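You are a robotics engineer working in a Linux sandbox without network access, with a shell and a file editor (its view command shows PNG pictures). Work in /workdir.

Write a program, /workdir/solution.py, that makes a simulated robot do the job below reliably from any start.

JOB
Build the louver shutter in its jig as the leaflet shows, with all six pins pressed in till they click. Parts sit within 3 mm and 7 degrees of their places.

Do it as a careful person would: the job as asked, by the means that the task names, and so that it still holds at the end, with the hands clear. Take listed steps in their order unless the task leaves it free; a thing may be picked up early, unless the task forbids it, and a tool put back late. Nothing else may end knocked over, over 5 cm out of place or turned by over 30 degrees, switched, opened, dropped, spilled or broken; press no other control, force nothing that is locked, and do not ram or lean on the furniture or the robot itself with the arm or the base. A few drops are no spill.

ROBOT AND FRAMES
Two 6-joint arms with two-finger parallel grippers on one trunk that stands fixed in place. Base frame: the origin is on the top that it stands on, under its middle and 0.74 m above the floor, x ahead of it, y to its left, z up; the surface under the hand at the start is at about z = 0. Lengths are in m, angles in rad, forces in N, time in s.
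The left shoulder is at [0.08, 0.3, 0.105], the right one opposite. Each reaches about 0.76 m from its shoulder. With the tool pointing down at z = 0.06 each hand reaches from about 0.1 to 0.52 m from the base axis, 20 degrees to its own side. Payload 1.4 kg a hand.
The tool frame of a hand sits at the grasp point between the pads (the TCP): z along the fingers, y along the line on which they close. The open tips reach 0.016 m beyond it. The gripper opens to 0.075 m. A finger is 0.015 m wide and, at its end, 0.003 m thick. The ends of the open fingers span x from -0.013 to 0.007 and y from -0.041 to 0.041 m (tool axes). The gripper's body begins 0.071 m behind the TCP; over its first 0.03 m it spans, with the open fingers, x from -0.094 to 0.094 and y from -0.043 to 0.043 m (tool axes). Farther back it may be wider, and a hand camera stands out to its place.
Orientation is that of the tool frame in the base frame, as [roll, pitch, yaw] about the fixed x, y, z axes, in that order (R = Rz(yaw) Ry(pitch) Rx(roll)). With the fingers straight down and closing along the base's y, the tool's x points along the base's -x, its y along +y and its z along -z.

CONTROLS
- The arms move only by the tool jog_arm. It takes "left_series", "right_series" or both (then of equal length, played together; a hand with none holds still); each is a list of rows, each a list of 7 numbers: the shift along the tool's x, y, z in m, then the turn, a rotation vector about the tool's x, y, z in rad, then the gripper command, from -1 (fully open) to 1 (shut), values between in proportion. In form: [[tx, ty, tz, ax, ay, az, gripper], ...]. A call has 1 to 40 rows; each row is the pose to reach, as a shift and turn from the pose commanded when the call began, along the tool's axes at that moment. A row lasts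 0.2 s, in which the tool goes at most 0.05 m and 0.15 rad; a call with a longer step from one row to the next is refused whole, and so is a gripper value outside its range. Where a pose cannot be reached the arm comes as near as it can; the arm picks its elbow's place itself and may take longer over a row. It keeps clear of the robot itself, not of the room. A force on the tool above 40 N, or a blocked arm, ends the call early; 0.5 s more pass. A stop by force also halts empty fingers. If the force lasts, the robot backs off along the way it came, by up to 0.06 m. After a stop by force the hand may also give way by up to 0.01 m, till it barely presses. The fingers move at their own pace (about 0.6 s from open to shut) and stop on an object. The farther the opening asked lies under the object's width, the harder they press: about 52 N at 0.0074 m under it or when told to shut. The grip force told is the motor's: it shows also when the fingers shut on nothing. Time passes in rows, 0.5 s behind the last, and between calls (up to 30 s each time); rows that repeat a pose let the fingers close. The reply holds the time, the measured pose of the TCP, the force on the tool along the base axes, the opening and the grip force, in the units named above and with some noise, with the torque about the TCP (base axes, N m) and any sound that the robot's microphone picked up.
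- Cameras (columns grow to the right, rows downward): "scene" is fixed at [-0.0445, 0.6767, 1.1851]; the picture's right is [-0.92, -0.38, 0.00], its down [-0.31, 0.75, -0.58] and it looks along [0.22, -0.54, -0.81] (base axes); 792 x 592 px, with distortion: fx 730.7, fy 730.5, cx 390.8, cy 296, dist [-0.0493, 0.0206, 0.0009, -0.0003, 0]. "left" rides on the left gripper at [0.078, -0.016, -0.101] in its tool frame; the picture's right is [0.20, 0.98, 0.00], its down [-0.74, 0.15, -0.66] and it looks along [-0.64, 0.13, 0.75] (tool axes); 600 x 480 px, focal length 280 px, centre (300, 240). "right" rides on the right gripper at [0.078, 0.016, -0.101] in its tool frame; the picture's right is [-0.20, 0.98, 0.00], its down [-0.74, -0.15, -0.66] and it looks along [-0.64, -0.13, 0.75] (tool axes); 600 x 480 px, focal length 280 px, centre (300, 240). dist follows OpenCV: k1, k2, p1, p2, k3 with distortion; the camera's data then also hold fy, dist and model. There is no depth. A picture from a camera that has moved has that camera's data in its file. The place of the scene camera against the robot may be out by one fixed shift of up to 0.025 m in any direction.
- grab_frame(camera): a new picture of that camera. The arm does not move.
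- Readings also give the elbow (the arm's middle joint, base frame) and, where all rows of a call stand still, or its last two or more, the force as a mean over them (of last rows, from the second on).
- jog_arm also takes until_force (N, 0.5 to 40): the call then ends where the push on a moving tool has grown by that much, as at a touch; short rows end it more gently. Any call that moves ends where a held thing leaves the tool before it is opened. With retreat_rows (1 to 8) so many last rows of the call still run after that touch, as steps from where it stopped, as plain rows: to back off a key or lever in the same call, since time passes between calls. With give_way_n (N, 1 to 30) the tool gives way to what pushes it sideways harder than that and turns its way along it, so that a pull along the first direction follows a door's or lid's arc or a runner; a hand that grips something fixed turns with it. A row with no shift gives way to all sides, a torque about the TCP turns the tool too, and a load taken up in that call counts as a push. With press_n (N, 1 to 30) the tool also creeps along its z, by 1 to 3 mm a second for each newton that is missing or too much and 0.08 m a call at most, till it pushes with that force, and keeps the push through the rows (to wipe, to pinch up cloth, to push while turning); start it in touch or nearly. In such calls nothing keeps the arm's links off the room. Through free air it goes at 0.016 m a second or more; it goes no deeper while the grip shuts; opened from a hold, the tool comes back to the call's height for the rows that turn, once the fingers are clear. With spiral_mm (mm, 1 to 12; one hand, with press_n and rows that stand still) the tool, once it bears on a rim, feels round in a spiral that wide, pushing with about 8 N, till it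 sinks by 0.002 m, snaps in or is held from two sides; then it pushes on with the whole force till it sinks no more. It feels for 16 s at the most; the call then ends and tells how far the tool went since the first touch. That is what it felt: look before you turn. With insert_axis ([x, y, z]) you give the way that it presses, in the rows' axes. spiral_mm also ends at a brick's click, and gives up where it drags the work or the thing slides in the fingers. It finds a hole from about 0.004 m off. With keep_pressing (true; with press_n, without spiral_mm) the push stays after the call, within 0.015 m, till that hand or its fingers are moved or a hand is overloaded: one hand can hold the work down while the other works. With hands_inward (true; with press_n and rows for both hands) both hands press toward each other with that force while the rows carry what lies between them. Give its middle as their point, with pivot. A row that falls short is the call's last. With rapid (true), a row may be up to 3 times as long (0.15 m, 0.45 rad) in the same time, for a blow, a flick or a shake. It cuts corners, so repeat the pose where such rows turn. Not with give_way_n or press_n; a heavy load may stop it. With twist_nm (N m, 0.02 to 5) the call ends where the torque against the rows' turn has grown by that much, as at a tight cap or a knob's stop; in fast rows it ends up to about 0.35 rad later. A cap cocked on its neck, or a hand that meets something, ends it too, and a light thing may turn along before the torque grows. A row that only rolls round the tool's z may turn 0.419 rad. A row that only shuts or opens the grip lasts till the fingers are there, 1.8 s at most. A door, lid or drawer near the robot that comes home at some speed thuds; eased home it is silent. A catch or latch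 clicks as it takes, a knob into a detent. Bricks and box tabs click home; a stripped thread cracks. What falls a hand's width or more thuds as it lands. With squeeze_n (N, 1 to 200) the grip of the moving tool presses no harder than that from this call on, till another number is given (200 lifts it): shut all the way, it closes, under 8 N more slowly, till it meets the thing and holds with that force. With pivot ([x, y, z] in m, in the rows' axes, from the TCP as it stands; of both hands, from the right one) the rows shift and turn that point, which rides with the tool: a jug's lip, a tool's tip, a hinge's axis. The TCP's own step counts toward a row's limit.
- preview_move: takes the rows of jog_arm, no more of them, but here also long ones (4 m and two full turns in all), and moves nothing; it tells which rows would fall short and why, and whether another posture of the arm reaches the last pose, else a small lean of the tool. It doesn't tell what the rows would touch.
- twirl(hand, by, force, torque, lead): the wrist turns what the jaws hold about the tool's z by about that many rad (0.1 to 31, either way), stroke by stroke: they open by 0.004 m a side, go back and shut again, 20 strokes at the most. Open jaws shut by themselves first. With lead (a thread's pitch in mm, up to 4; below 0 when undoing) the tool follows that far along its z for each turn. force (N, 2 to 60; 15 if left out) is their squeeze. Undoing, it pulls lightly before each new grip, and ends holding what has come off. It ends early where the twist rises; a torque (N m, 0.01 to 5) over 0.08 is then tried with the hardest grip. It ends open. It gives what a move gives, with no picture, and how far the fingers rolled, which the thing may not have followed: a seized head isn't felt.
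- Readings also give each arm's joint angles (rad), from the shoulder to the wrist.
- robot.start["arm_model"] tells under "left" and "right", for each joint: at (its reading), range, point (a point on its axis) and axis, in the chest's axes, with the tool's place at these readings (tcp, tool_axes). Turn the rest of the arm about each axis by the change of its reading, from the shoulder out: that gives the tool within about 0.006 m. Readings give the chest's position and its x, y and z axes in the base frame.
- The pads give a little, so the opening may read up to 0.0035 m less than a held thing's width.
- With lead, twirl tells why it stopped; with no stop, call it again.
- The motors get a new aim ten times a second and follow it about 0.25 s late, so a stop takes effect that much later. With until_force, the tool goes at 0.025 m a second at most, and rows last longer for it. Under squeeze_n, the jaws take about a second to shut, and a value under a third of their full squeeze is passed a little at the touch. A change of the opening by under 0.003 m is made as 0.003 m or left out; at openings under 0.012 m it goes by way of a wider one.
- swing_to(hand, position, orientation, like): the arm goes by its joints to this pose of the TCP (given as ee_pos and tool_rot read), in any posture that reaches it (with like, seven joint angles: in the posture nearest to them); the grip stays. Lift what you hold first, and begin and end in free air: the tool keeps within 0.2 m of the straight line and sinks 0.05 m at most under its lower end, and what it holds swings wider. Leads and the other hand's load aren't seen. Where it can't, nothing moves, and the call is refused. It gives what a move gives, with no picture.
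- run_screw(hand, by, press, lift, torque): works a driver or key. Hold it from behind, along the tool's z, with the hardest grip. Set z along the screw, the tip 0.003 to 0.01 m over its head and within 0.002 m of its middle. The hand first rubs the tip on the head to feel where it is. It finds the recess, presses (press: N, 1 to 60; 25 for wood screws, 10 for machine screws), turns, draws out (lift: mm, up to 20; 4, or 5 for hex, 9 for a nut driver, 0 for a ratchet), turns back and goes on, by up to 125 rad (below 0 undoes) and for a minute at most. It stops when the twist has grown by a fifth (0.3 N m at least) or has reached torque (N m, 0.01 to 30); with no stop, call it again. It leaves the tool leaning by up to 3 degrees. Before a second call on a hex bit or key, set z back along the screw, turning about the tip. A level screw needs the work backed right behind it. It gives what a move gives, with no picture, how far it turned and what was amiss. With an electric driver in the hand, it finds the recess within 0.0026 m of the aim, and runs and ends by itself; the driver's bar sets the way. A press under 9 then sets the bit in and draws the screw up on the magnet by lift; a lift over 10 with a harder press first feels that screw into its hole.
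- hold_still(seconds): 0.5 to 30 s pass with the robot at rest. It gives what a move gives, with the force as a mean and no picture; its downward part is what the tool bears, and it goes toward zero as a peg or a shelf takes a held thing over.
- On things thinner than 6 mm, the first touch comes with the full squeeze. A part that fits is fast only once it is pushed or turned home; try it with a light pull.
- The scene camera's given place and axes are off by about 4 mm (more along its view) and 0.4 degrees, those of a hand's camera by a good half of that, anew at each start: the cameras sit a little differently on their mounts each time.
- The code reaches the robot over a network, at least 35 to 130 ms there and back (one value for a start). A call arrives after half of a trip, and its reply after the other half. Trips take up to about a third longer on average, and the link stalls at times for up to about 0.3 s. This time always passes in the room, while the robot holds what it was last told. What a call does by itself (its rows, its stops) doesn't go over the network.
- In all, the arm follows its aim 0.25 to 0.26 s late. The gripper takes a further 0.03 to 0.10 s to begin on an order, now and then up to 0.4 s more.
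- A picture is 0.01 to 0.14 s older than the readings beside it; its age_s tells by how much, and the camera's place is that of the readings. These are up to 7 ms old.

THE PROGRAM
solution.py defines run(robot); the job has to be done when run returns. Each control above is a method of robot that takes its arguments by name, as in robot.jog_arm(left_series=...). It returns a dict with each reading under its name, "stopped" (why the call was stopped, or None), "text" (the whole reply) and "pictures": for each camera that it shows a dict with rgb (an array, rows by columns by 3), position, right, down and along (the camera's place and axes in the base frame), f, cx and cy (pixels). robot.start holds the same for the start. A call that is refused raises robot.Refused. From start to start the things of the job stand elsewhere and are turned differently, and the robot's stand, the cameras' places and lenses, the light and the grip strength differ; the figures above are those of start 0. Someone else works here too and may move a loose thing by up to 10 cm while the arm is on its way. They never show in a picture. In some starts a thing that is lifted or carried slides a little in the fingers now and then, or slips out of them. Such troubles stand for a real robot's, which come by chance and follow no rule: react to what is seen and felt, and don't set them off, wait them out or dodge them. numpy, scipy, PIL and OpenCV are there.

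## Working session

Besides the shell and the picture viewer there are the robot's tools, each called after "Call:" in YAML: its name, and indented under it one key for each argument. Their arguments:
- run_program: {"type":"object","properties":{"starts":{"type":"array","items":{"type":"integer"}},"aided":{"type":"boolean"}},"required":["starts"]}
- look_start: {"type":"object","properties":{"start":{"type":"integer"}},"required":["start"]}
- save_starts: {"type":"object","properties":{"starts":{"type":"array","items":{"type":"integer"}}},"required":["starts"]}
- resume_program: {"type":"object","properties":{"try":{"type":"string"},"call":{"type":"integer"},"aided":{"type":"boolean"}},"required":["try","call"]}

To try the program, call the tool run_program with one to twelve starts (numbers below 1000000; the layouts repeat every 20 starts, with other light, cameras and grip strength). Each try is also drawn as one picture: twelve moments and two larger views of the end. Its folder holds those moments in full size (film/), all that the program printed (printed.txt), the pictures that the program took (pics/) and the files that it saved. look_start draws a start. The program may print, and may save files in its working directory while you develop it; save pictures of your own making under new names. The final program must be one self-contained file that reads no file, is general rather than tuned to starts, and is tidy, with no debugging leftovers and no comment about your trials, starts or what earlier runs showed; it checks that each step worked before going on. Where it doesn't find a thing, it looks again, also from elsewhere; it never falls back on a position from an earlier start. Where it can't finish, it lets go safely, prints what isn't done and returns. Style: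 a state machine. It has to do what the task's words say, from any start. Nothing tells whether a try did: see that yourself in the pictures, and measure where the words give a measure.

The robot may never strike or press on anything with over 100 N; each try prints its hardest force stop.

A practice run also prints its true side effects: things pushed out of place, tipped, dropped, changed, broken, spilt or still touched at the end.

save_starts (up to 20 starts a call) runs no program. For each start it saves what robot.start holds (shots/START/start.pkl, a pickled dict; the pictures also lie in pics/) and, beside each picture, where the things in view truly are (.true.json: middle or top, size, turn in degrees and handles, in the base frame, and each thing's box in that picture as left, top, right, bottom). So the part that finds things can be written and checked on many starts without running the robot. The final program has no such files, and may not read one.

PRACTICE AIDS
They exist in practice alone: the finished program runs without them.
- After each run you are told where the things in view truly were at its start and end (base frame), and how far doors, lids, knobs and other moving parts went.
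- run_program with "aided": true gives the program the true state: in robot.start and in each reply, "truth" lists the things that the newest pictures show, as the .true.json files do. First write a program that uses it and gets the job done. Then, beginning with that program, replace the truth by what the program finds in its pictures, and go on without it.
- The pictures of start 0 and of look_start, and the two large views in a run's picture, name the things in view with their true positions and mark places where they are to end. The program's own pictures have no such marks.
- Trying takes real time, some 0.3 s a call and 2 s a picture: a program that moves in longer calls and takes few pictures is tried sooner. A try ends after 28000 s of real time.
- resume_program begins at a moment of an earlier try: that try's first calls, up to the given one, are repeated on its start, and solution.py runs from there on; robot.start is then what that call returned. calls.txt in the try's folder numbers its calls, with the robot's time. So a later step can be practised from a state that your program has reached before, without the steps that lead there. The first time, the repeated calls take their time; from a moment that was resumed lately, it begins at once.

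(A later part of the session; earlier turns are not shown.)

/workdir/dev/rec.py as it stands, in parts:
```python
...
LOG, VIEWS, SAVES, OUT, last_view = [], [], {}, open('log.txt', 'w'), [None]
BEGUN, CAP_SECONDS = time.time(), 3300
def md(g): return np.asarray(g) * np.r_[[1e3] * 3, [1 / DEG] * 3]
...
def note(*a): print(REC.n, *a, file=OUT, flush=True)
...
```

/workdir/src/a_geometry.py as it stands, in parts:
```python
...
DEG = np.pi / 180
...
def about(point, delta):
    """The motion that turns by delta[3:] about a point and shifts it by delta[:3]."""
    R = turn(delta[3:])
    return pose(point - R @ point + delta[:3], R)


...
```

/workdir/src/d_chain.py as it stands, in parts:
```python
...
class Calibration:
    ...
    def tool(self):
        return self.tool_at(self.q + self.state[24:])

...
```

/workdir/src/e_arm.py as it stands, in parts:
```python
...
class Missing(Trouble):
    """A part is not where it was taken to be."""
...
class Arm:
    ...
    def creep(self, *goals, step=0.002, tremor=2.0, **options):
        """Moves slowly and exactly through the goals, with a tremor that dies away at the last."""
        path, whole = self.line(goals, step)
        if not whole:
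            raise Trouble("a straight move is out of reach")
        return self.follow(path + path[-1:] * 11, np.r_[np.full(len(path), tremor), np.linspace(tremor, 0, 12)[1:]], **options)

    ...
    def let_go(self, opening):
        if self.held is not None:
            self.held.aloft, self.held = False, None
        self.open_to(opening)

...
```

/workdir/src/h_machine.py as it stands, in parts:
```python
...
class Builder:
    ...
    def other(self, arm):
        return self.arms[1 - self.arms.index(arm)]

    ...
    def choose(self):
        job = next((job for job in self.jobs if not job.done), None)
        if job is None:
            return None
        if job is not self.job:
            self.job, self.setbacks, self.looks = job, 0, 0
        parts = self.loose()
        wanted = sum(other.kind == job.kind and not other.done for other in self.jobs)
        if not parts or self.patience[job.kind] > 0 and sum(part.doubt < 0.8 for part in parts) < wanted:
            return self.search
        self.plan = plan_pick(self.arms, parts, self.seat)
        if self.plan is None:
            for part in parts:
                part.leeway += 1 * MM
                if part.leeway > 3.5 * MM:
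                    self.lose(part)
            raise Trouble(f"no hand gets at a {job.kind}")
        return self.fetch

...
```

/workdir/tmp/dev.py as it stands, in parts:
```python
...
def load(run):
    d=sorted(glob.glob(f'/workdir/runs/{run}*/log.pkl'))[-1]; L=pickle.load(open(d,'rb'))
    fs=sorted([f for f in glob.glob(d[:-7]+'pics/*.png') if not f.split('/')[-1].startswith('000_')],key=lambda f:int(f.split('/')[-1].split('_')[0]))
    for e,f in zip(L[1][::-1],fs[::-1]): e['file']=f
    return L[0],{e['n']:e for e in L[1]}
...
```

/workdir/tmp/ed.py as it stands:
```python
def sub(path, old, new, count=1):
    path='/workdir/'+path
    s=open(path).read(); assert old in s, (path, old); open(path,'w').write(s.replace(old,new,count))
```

```bash
cd /workdir; for s in 2 5; do echo == $s; grep -v "orient ok\| miss \|ROUTE\|CHOOSE" runs/021_start$s/log.txt | cut -c1-140 | awk 'NR>2' | head -90; done
```

```text
== 2
28 FETCH t=46 cpu=4 middle rail 
28   plan left sides 0.12 [162.0 320.0 34.8] [0.00 0.10 -1.00]
30       rail at [162.4 320.0 34.8] ok 93 0.91 88 / 92 0.91 90 [0.4 -0.0 -0.0 -0.4 0.2 -0.0]
34       rail held ok 67 0.92 65 / 71 0.97 66 [0.9 -0.6 -0.7 -0.0 0.4 -0.2]
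36 RECOVER t=65 cpu=5 middle rail a rail is not where it was
38 SEARCH t=67 cpu=5 middle rail 
42   FOUND rail [161.9 344.7 33.5] [-0 -1 110] doubt 0.0
42 FETCH t=76 cpu=9 middle rail 
42   plan left sides 0.12 [161.9 344.7 33.5] [0.05 -0.08 -1.00]
44       rail at [159.9 344.3 38.7] ok 71 0.71 33 / 80 0.78 58 [-2.0 -0.4 5.2 -0.6 -0.5 -0.3]
48       rail held ok 56 0.76 39 / 56 0.75 38 [0.2 -0.2 4.3 0.0 0.3 -0.6]
48 FIT t=91 cpu=10 middle rail 
50       rail held ok 50 0.68 35 / 59 0.80 46 [0.1 0.2 0.1 0.0 -0.3 0.0]
52       rail held ok 69 0.92 39 / 68 0.91 64 [0.3 -0.6 -2.7 0.1 -0.6 -0.2]
57 CHECK t=122 cpu=10 middle rail 
58       rail at [-1.3 -0.7 29.3] ok 74 0.82 41 / 78 0.88 64 [-1.3 -0.2 1.4 0.9 1.5 0.1]
58 JUDGE t=122 cpu=11 middle rail 
58   OFF middle rail [-1.3 -0.2 1.4 0.9 1.5 0.1] [1.7 3.6]
58 PRESS t=122 cpu=11 middle rail 
64 CHECK t=142 cpu=11 middle rail 
65       rail at [0.0 0.9 26.6] ok 132 0.94 124 / 119 1.00 117 [-0.2 0.9 -1.3 0.1 -0.0 -0.1]
65 JUDGE t=142 cpu=11 middle rail 
65   OFF middle rail [-0.2 0.9 -1.3 0.1 -0.0 -0.1] [1.1 -1.2]
65 FETCH t=142 cpu=11 slat 1 
65   plan left sides 0.00 [0.0 250.0 27.5] [0.00 0.00 -1.00]
68       slat at [-0.5 249.9 27.6] ok 96 0.97 93 / 96 0.97 93 [-0.5 -0.1 0.1 -0.1 -0.0 0.0]
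72       slat held ok 57 0.98 65 / 57 0.98 65 [0.1 0.0 -0.1 -0.0 -0.4 -0.0]
74 RECOVER t=164 cpu=12 slat 1 a slat is not where it was
76 FETCH t=166 cpu=12 slat 1 
76   plan left sides 0.00 [0.0 290.0 27.5] [0.00 0.00 -1.00]
78       slat at [-0.5 289.9 27.6] ok 104 0.96 100 / 104 0.96 100 [-0.5 -0.1 0.1 -0.1 -0.0 0.1]
82       slat held ok 56 0.97 66 / 57 0.97 71 [-0.0 0.0 -0.2 -0.1 -0.4 -0.0]
82 HAND_OVER t=177 cpu=13 slat 1 
82   plan sides 0.28 [-33.1 12.0 213.0] [-0.12 0.99 0.02]
84       slat held ok 32 0.76 18 / 33 0.77 22 [-0.7 -0.1 -0.1 0.2 0.4 0.1]
86    r hand_over<hand_over orient FAILED 0 0.00 [0.0 0.0 0.0 0.0 0.0 0.0]
86    r hand_over<hand_over orient FAILED 0 0.00 [0.0 0.0 0.0 0.0 0.0 0.0]
86       slat at [-31.4 14.4 208.7] ok 62 0.95 59 / 61 0.94 59 [1.3 0.1 -1.8 -0.5 -0.4 1.0]
88       slat at [-30.5 14.0 208.5] ok 74 0.95 68 / 74 0.94 72 [0.9 -0.4 -0.2 0.1 -0.1 0.3]
94 FIT t=212 cpu=14 slat 1 
96       slat held ok 38 0.97 33 / 40 1.00 45 [-0.7 -0.0 1.1 0.2 -1.4 0.1]
101       slat held ok 39 1.00 38 / 40 1.00 46 [-0.0 0.0 0.1 0.2 -0.1 0.0]
104       slat held ok 35 0.95 39 / 34 0.94 38 [-0.1 0.0 0.7 0.1 -0.0 -0.0]
107 CHECK t=252 cpu=15 slat 1 
109       slat at [-0.6 137.1 27.9] ok 59 1.00 59 / 59 1.00 59 [-0.0 0.8 0.5 1.5 0.0 -0.1]
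109 JUDGE t=256 cpu=15 slat 1 
109   OFF slat 1 [0.0 0.9 -0.2 1.5 -0.1 -0.1] [1.4 -0.0]
109 FETCH t=256 cpu=15 slat 6 
109   plan left sides 0.00 [0.0 330.0 27.5] [0.00 0.00 -1.00]
112       slat at [-0.5 329.8 27.6] ok 104 0.97 102 / 104 0.97 103 [-0.5 -0.2 0.1 -0.0 -0.1 0.0]
116       slat held ok 57 0.98 66 / 57 0.98 66 [-0.2 0.0 -0.2 -0.1 -0.5 -0.0]
118 RECOVER t=278 cpu=16 slat 6 a slat is not where it was
120 FETCH t=280 cpu=16 slat 6 
120   plan left sides 0.00 [0.0 370.0 27.5] [0.00 0.00 -1.00]
122       slat at [-0.5 369.9 27.6] ok 105 0.95 97 / 105 0.95 97 [-0.5 -0.1 0.1 -0.1 -0.1 0.1]
126       slat held ok 57 0.98 67 / 57 0.98 67 [-0.2 -0.0 -0.3 -0.0 -0.4 -0.0]
126 HAND_OVER t=291 cpu=17 slat 6 
126   plan sides 0.28 [67.4 -5.4 154.9] [0.03 1.00 -0.06]
128       slat held ok 43 1.00 43 / 42 0.98 44 [0.0 -0.0 -0.1 0.1 -0.0 0.1]
130       slat at [67.7 -4.3 153.2] ok 63 0.95 61 / 63 0.97 63 [0.3 -1.0 0.3 -0.9 0.2 0.6]
132       slat at [68.3 -4.7 153.3] ok 71 0.92 63 / 69 0.91 59 [0.6 -0.4 0.1 -0.0 -0.2 0.2]
138 FIT t=331 cpu=18 slat 6 
140       slat held ok 34 0.87 27 / 40 1.00 42 [-2.1 -0.1 4.1 0.3 -3.4 -0.0]
142       slat held ok 40 1.00 43 / 40 1.00 46 [-0.1 -0.0 0.1 0.2 -0.1 0.0]
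145       slat held ok 37 0.97 41 / 36 0.97 41 [0.0 0.1 0.5 0.0 0.2 -0.0]
148 CHECK t=364 cpu=18 slat 6 
150       slat at [-0.7 -33.3 28.0] ok 59 0.98 58 / 59 0.98 58 [-0.0 0.8 0.6 1.8 0.0 -0.1]
150 JUDGE t=367 cpu=19 slat 6 
150   OFF slat 6 [0.0 1.0 -0.2 1.8 -0.1 -0.1] [1.6 -0.0]
150 FETCH t=367 cpu=19 strip 1 
150   plan left sides 0.48 [147.0 0.0 27.4] [-0.00 -0.30 -0.96]
153       strip at [146.2 1.1 27.7] ok 124 0.95 115 / 124 0.95 116 [-0.8 1.1 0.3 0.0 -0.3 0.1]
157       strip at [146.2 1.4 28.0] ok 124 0.95 109 / 122 0.94 110 [0.0 0.4 0.2 -0.1 -0.1 0.0]
161       strip held ok 71 0.76 55 / 72 0.77 56 [-1.1 -0.2 0.4 0.1 0.0 0.1]
163 RECOVER t=401 cpu=20 strip 1 a strip is not where it was
165 FETCH t=403 cpu=20 strip 1 
165   plan left sides 1.00 [211.0 0.0 27.4] [-0.00 -0.48 -0.88]
167       strip at [209.6 1.4 27.3] ok 106 0.90 84 / 106 0.90 85 [-1.4 1.4 -0.1 0.1 -0.0 -0.0]
170       strip at [209.8 1.4 27.6] ok 105 0.90 89 / 101 0.86 88 [0.2 -0.0 0.3 -0.0 -0.0 -0.0]
174       strip held ok 57 0.63 30 / 56 0.63 29 [-1.0 -0.1 0.6 0.0 -0.2 -0.0]
174 FIT t=420 cpu=20 strip 1 
176       strip held ok 86 0.97 70 / 82 0.93 76 [0.3 -0.2 -0.7 -0.1 0.3 -0.1]
180       strip held ok 84 0.94 74 / 82 0.93 78 [0.3 -0.0 -0.3 -0.0 0.0 -0.0]
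183 CHECK t=446 cpu=21 strip 1 
184       strip at [-84.5 -0.3 45.3] ok 115 0.98 98 / 116 0.98 100 [0.4 -0.6 1.1 0.0 -0.0 -0.1]
184 JUDGE t=446 cpu=21 strip 1 
184   OFF strip 1 [-0.6 -0.4 1.1 -0.0 -0.0 -0.1] [0.7 1.2]
184 FINISH t=446 cpu=21 strip 1 
== 5
28 FETCH t=46 cpu=4 middle rail 
28   plan left sides 0.12 [162.0 320.0 34.8] [0.00 0.10 -1.00]
30       rail at [162.1 320.1 34.1] ok 101 0.99 101 / 101 0.99 104 [0.1 0.1 -0.7 -0.2 -0.2 -0.0]
34       rail held ok 71 0.97 80 / 71 0.97 80 [0.5 -0.5 -0.9 -0.0 0.4 -0.1]
36 RECOVER t=65 cpu=5 middle rail a rail is not where it was
38 SEARCH t=67 cpu=5 middle rail 
42   FOUND rail [160.6 345.4 33.4] [1 -0 -70] doubt 0.0
42 FETCH t=75 cpu=9 middle rail 
42   plan left sides 0.12 [160.6 345.4 33.4] [0.05 -0.09 -0.99]
44       rail at [159.9 344.7 33.9] ok 79 0.78 53 / 82 0.81 68 [-0.6 -0.7 0.4 -0.2 0.2 -0.1]
48       rail held ok 57 0.78 46 / 57 0.78 46 [0.7 -0.2 0.4 0.1 0.3 0.1]
48 FIT t=91 cpu=10 middle rail 
50       rail held ok 50 0.68 31 / 60 0.81 47 [-0.2 0.4 0.9 0.0 -0.8 0.3]
55       rail held ok 64 0.88 51 / 67 0.92 50 [-0.2 -0.0 -0.3 0.1 -0.6 0.1]
60 CHECK t=130 cpu=10 middle rail 
61       rail at [-0.2 -1.2 31.3] ok 75 0.84 43 / 74 0.82 60 [-0.6 -1.0 3.4 0.4 -0.8 0.1]
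61 JUDGE t=130 cpu=11 middle rail 
61   OFF middle rail [-0.6 -1.0 3.4 0.4 -0.8 0.1] [1.2 4.6]
61 PRESS t=130 cpu=11 middle rail 
66 CHECK t=144 cpu=11 middle rail 
67       rail at [-0.5 -0.2 26.7] ok 133 0.95 133 / 118 1.00 118 [-0.2 -0.3 -1.2 -0.7 0.1 0.3]
67 JUDGE t=144 cpu=11 middle rail 
67   OFF middle rail [-0.2 -0.3 -1.2 -0.7 0.1 0.3] [0.9 -0.9]
67 FETCH t=144 cpu=11 slat 1 
67   plan left sides 0.00 [0.0 250.0 27.5] [0.00 0.00 -1.00]
69       slat at [-0.6 249.9 27.6] ok 107 0.94 91 / 107 0.94 91 [-0.6 -0.1 0.1 -0.1 -0.0 0.0]
73       slat held ok 57 1.00 68 / 57 1.00 68 [0.1 -0.0 -0.3 0.1 -0.3 0.0]
75 RECOVER t=162 cpu=12 slat 1 a slat is not where it was
77 FETCH t=164 cpu=12 slat 1 
77   plan left sides 0.00 [0.0 290.0 27.5] [0.00 0.00 -1.00]
79       slat at [-0.5 289.8 27.6] ok 104 0.96 101 / 105 0.97 102 [-0.5 -0.2 0.1 -0.1 -0.1 0.1]
83       slat held ok 56 0.98 65 / 56 0.98 64 [0.0 -0.1 -0.8 0.2 -0.5 0.1]
83 HAND_OVER t=175 cpu=13 slat 1 
83   plan sides 0.28 [4.5 -1.1 205.5] [-0.05 1.00 0.06]
85       slat held ok 27 0.47 12 / 44 0.73 33 [-0.9 0.1 4.6 -0.3 -0.4 0.0]
88       slat at [8.9 -4.7 203.7] ok 67 0.97 67 / 66 0.99 73 [-0.9 -0.6 0.2 -1.1 -0.1 0.1]
90       slat at [9.7 -4.5 204.2] ok 75 0.94 70 / 79 1.00 81 [0.8 0.1 0.4 0.0 -0.2 -0.0]
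96 FIT t=213 cpu=14 slat 1 
98       slat held ok 30 0.77 20 / 38 0.95 36 [-1.3 -0.1 4.4 0.3 -3.2 -0.0]
100       slat held ok 37 0.93 37 / 40 1.00 45 [0.0 -0.0 0.1 0.2 -0.0 -0.0]
103       slat held ok 38 1.00 41 / 38 1.00 44 [-0.2 0.0 0.8 0.1 0.1 -0.0]
106 CHECK t=246 cpu=15 slat 1 
108       slat at [-0.8 137.3 27.9] ok 56 0.98 55 / 55 0.98 54 [-0.0 0.8 0.5 1.1 0.0 -0.1]
108 JUDGE t=250 cpu=15 slat 1 
108   OFF slat 1 [0.0 0.9 -0.2 1.1 -0.0 -0.1] [1.3 -0.1]
108 FETCH t=250 cpu=15 slat 6 
108   plan left sides 0.00 [0.0 330.0 27.5] [0.00 0.00 -1.00]
111       slat at [-0.5 329.7 27.6] ok 101 0.96 99 / 102 0.97 99 [-0.5 -0.3 0.1 0.1 -0.1 0.1]
115       slat held ok 60 0.95 55 / 60 0.94 52 [1.5 -0.5 1.2 0.4 3.3 0.0]
117 RECOVER t=272 cpu=16 slat 6 a slat is not where it was
119 FETCH t=275 cpu=16 slat 6 
119   plan left sides 0.00 [0.0 370.0 27.5] [0.00 0.00 -1.00]
121       slat at [-0.4 369.6 27.6] ok 107 0.94 96 / 107 0.95 100 [-0.4 -0.4 0.1 0.0 -0.1 0.1]
125       slat held ok 56 0.98 66 / 56 0.98 66 [0.1 -0.0 -0.6 0.1 -0.4 0.1]
125 HAND_OVER t=285 cpu=17 slat 6 
125   plan sides 0.28 [22.4 -3.3 170.2] [0.03 1.00 -0.04]
127       slat held ok 39 0.93 33 / 39 0.91 34 [-0.8 -0.0 -0.1 0.1 0.2 0.0]
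129       slat at [22.5 -1.5 169.3] ok 63 0.95 66 / 63 0.95 65 [-0.1 0.3 0.0 0.8 0.2 -0.4]
133       slat at [23.3 -1.7 169.3] ok 74 0.96 67 / 75 0.97 74 [0.8 -0.1 -0.1 0.3 -0.1 -0.1]
139 FIT t=330 cpu=18 slat 6 
141       slat held ok 38 0.97 32 / 40 1.00 45 [-1.0 -0.1 4.2 0.2 -2.5 -0.0]
143       slat held ok 40 1.00 46 / 40 0.98 45 [0.0 -0.0 0.1 0.2 -0.0 0.0]
146       slat held ok 38 1.00 44 / 37 0.97 42 [-0.1 0.0 0.4 0.1 -0.0 -0.0]
149 CHECK t=363 cpu=18 slat 6 
151       slat at [-0.4 -33.5 27.8] ok 57 1.00 57 / 57 1.00 57 [-0.0 0.6 0.4 1.0 0.0 -0.1]
151 JUDGE t=366 cpu=19 slat 6 
151   OFF slat 6 [0.0 0.7 -0.1 1.0 -0.1 -0.1] [1.0 -0.0]
151 FETCH t=366 cpu=19 strip 1 
151   plan left sides 0.48 [147.0 0.0 27.4] [-0.00 -0.30 -0.96]
154       strip at [146.5 1.0 27.6] ok 123 0.94 112 / 124 0.95 113 [-0.5 1.0 0.2 0.0 -0.2 -0.0]
157       strip at [146.7 0.5 27.2] ok 124 0.95 110 / 129 0.98 126 [0.2 -0.5 -0.4 -0.3 -0.7 -0.0]
161       strip held ok 96 1.00 100 / 96 1.00 100 [-0.8 -0.0 -0.3 0.0 0.1 0.1]
163 RECOVER t=398 cpu=20 strip 1 a strip is not where it was
165 FETCH t=400 cpu=20 strip 1 
165   plan left sides 1.00 [211.0 0.0 27.4] [-0.00 -0.48 -0.88]
167       strip at [210.0 0.1 26.4] ok 102 0.86 83 / 118 0.99 119 [-1.0 0.1 -1.0 0.0 -0.2 -0.1]
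169       strip at [210.2 0.3 26.7] ok 99 0.86 75 / 107 0.96 103 [0.2 0.2 0.3 -0.0 -0.3 -0.0]
173       strip held ok 78 0.89 66 / 78 0.90 70 [-0.6 0.0 0.5 -0.1 -0.1 -0.1]
173 FIT t=413 cpu=20 strip 1 
175       strip held ok 79 0.90 66 / 79 0.91 71 [0.2 -0.1 -0.4 -0.0 0.1 -0.0]
178       strip held ok 79 0.90 74 / 80 0.92 74 [0.2 -0.0 -0.2 0.0 -0.1 0.0]
181 CHECK t=434 cpu=21 strip 1 
182       strip at [-84.6 -0.8 44.7] ok 116 0.98 114 / 116 0.98 112 [-0.2 -0.2 0.5 -0.1 0.0 -0.1]
182 JUDGE t=434 cpu=21 strip 1 
182   OFF strip 1 [-0.2 0.2 0.5 0.0 0.1 -0.1] [0.6 0.8]
182 FINISH t=434 cpu=21 strip 1 
```

```bash
cd /workdir; for s in 2 5 8 6; do ls -l --time-style=+%T runs/021_start$s/ | awk '{print $6,$7}' | tr '\n' ' '; ls runs/021_start$s/pics | wc -l; ls -lt --time-style=+%T runs/021_start$s/pics | sed -n '2p;$p' | awk '{print $6,$7}'; done; for s in 0 10 4 6 7 3; do ls -l --time-style=+%T runs/020_start$s/ | awk '{print $6,$7}' | tr '\n' ' '; wc -l < runs/020_start$s/calls.txt; done; nproc; ps aux --sort=-%cpu | head -5 | cut -c1-150
```

```text
  00:00:00 calls.txt 08:20:37 film 00:00:00 film.png 08:20:14 log.pkl 08:20:09 log.txt 08:20:09 pics 08:20:14 printed.txt 08:09:05 solution.py 118
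00:00:00 000_left.json
00:00:00 220_left.png
  00:00:00 calls.txt 08:20:24 film 00:00:00 film.png 08:20:00 log.pkl 08:19:55 log.txt 08:19:55 pics 08:20:00 printed.txt 08:09:10 solution.py 118
00:00:00 000_left.json
00:00:00 219_left.png
  00:00:00 calls.txt 08:20:26 film 00:00:00 film.png 08:20:01 log.pkl 08:19:56 log.txt 08:19:56 pics 08:20:01 printed.txt 08:09:02 solution.py 118
00:00:00 000_left.json
00:00:00 217_right.png
  00:00:00 calls.txt 08:20:55 film 00:00:00 film.png 08:20:31 log.pkl 08:20:27 log.txt 08:20:27 pics 08:20:31 printed.txt 08:09:09 solution.py 120
00:00:00 000_left.json
00:00:00 227_right.png
  00:00:00 calls.txt 23:53:59 film 00:00:00 film.png 23:53:38 log.pkl 23:53:37 log.txt 23:53:35 pics 23:53:37 printed.txt 23:49:22 solution.py 82
  00:00:00 calls.txt 23:54:37 film 00:00:00 film.png 23:54:15 log.pkl 23:54:15 log.txt 23:54:15 pics 23:54:15 printed.txt 23:49:22 solution.py 91
  00:00:00 calls.txt 23:56:35 film 00:00:00 film.png 23:56:11 log.pkl 23:56:11 log.txt 23:56:11 pics 23:56:11 printed.txt 23:49:22 solution.py 123
  00:00:00 calls.txt 23:52:35 film 00:00:00 film.png 23:52:16 log.pkl 23:52:16 log.txt 23:52:16 pics 23:52:16 printed.txt 23:49:49 solution.py 51
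  00:00:00 calls.txt 23:57:14 film 00:00:00 film.png 23:56:51 log.pkl 23:56:51 log.txt 23:56:49 pics 23:56:51 printed.txt 23:49:22 solution.py 142
  00:00:00 calls.txt 07:44:42 film 00:00:00 film.png 07:46:05 log.txt 07:46:05 pics 23:55:45 printed.txt 23:49:46 solution.py 13083
2
USER       PID %CPU %MEM    VSZ   RSS TTY      STAT START   TIME COMMAND
root      2544  0.2  0.0      0     0 ?        I    Dec26   1:48 [kdamond.0]
root         1  0.2  0.3  65984 13720 ?        S<Ll Dec26   2:03 /process_api --firecracker-init --addr 0.0.0.0:2024 --max-ws-buffer-size 32768 --bloc
root      5466  0.0  0.0      0     0 ?        I    08:02   0:00 [kworker/0:1-cgroup_pidlist_destroy]
```

View /workdir/runs/021_start5/film.png

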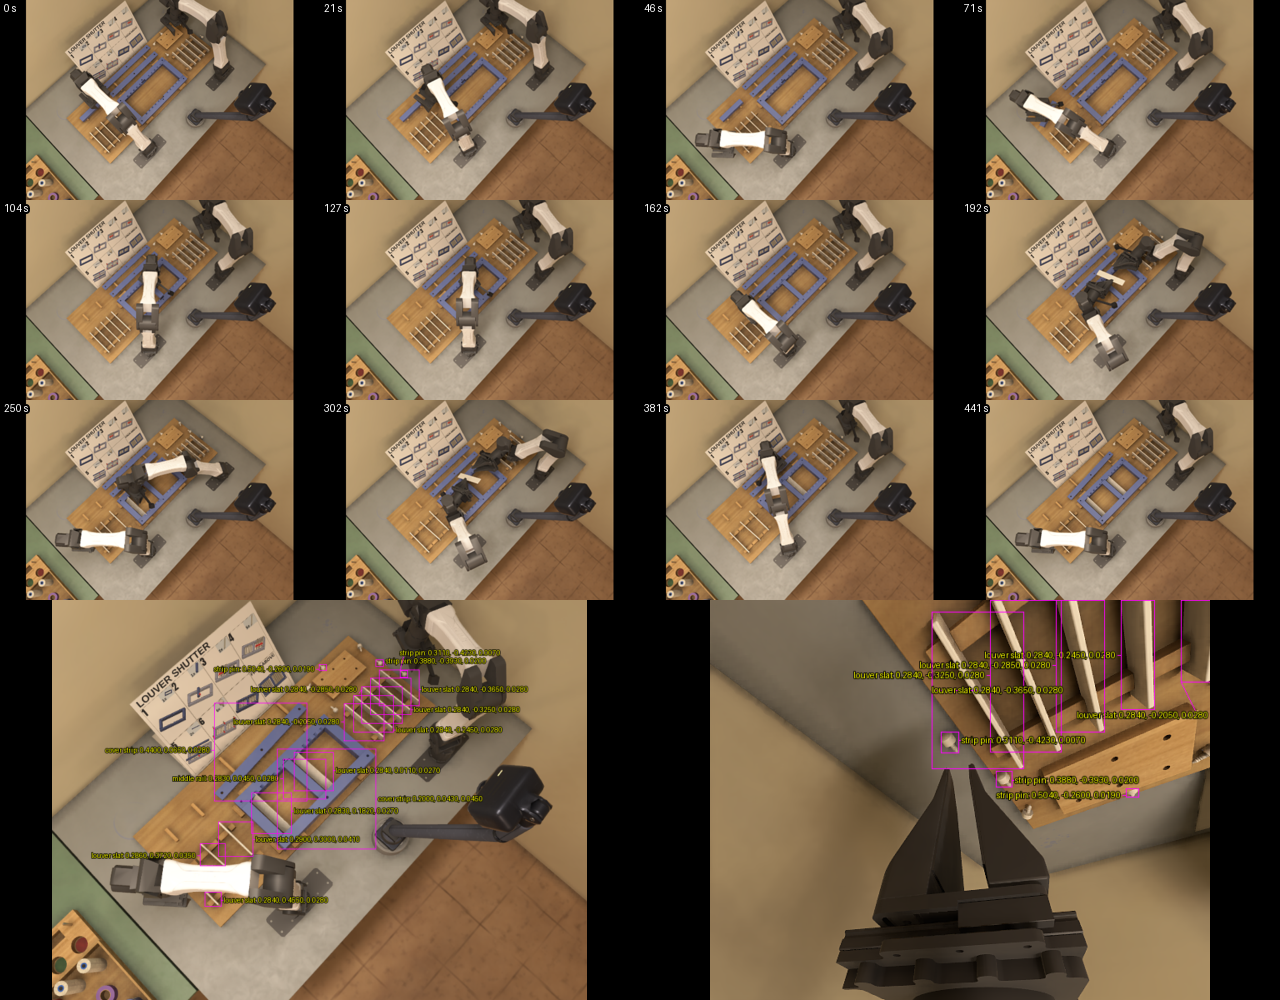

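```bash
cd /workdir/tmp; python - <<'E'
from ed import sub
sub('src/h_machine.py','''        wanted = sum(other.kind == job.kind and not other.done for other in self.jobs)
        if not parts or self.patience[job.kind] > 0 and sum(part.doubt < 0.8 for part in parts) < wanted:
''','''        known = sum(body.kind == job.kind and (body.fitted or body.doubt < 0.8) for body in self.scene)
        if not parts or self.patience[job.kind] > 0 and known < sum(other.kind == job.kind for other in self.jobs):
''')
sub('dev/rec.py','time.time(), 3300','time.time(), 4300')
E
cat > mkmodes.py <<'E'
# mkmodes.py start=mode ... : writes dev/modes.py, which tells the starts apart by their first readings
import sys,pickle
T={}
for a in sys.argv[1:]:
    n,m=a.split('='); s=pickle.load(open(f'/workdir/shots/{n}/start.pkl','rb')); T[str(list(s['left_ee_pos'])+list(s['right_ee_pos'])+[round(s['pictures']['left']['f'],1)])]=m
assert len(T)==len(sys.argv)-1
open('/workdir/dev/modes.py','w').write('MODES = %r\n'%T+open('/workdir/dev/t_modes.py').read())
E
cat > ../dev/t_modes.py <<'E'
SETS = dict(
    P=(['strip 1', 'strip 2'] + ['pin %d' % k for k in range(1, 7)], {}),
    A=(['middle rail', 'slat 1', 'slat 5', 'strip 1'], {'slat 1': (0.003, 0.004, 0, 0), 'slat 5': (0, -0.005, 0, 2), 'strip 1': (0.008, 0.02, 0, 4)}),
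    B=(['middle rail', 'slat 6', 'slat 9', 'slat 10', 'strip 1'], {'slat 6': (0.0, -0.005, 0.0, 0), 'slat 9': (0.0, 0.004, 0.0, -3), 'strip 1': (0.02, -0.03, 0, -3)}),
    D=(None, {'slat 2': (0.0, -0.005, 0.0, 0), 'slat 7': (0.0, 0.004, 0.0, -3), 'strip 2': (-0.01, -0.02, 0, -3), 'pin 2': (0, 0, 0, 0)}),
    F=(None, {}))
pick_up0 = pick_up
def tweak(b):
    global pick_up
    s = b.robot.start
    mode = MODES.get(str(list(s['left_ee_pos']) + list(s['right_ee_pos']) + [round(s['pictures']['left']['f'], 1)]), 'F')
    names, drops = SETS[mode]; note('MODE', mode)
    for j in b.jobs: j.done = names is not None and j.name not in names
    if mode == 'B': b.scene[5:15] = b.scene[10:15] + b.scene[5:10]
    def pick_up(arm, part, grip):
        pick_up0(arm, part, grip)
        d = drops.pop(b.job.name, None)
        if d:
            arm.creep(about(arm.tool[:3, 3], np.r_[d[:3], 0, 0, d[3] * DEG]) @ arm.tool, step=0.004); arm.let_go(grip.opening); raise Missing(part)
E
python mkmodes.py 0=P 1=P 5=P 6=P 7=P 9=P 11=A 12=A 14=A 8=B 2=B 15=B; cd ..; ./build.sh dev/rec.py dev/modes.py; cd tmp; export OMP_NUM_THREADS=1; python fake2.py 8 0 2>&1 | tail -8; head -3 log.txt
```

```text
2149 solution.py
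trouble: a slat is not where it was
trouble: a slat is not where it was
trouble: a strip is not where it was
the shutter is built
4.23446249961853
0 MODE B
0 FIND_JIG t=0 cpu=0  
2 CALIBRATE t=0 cpu=0  
```

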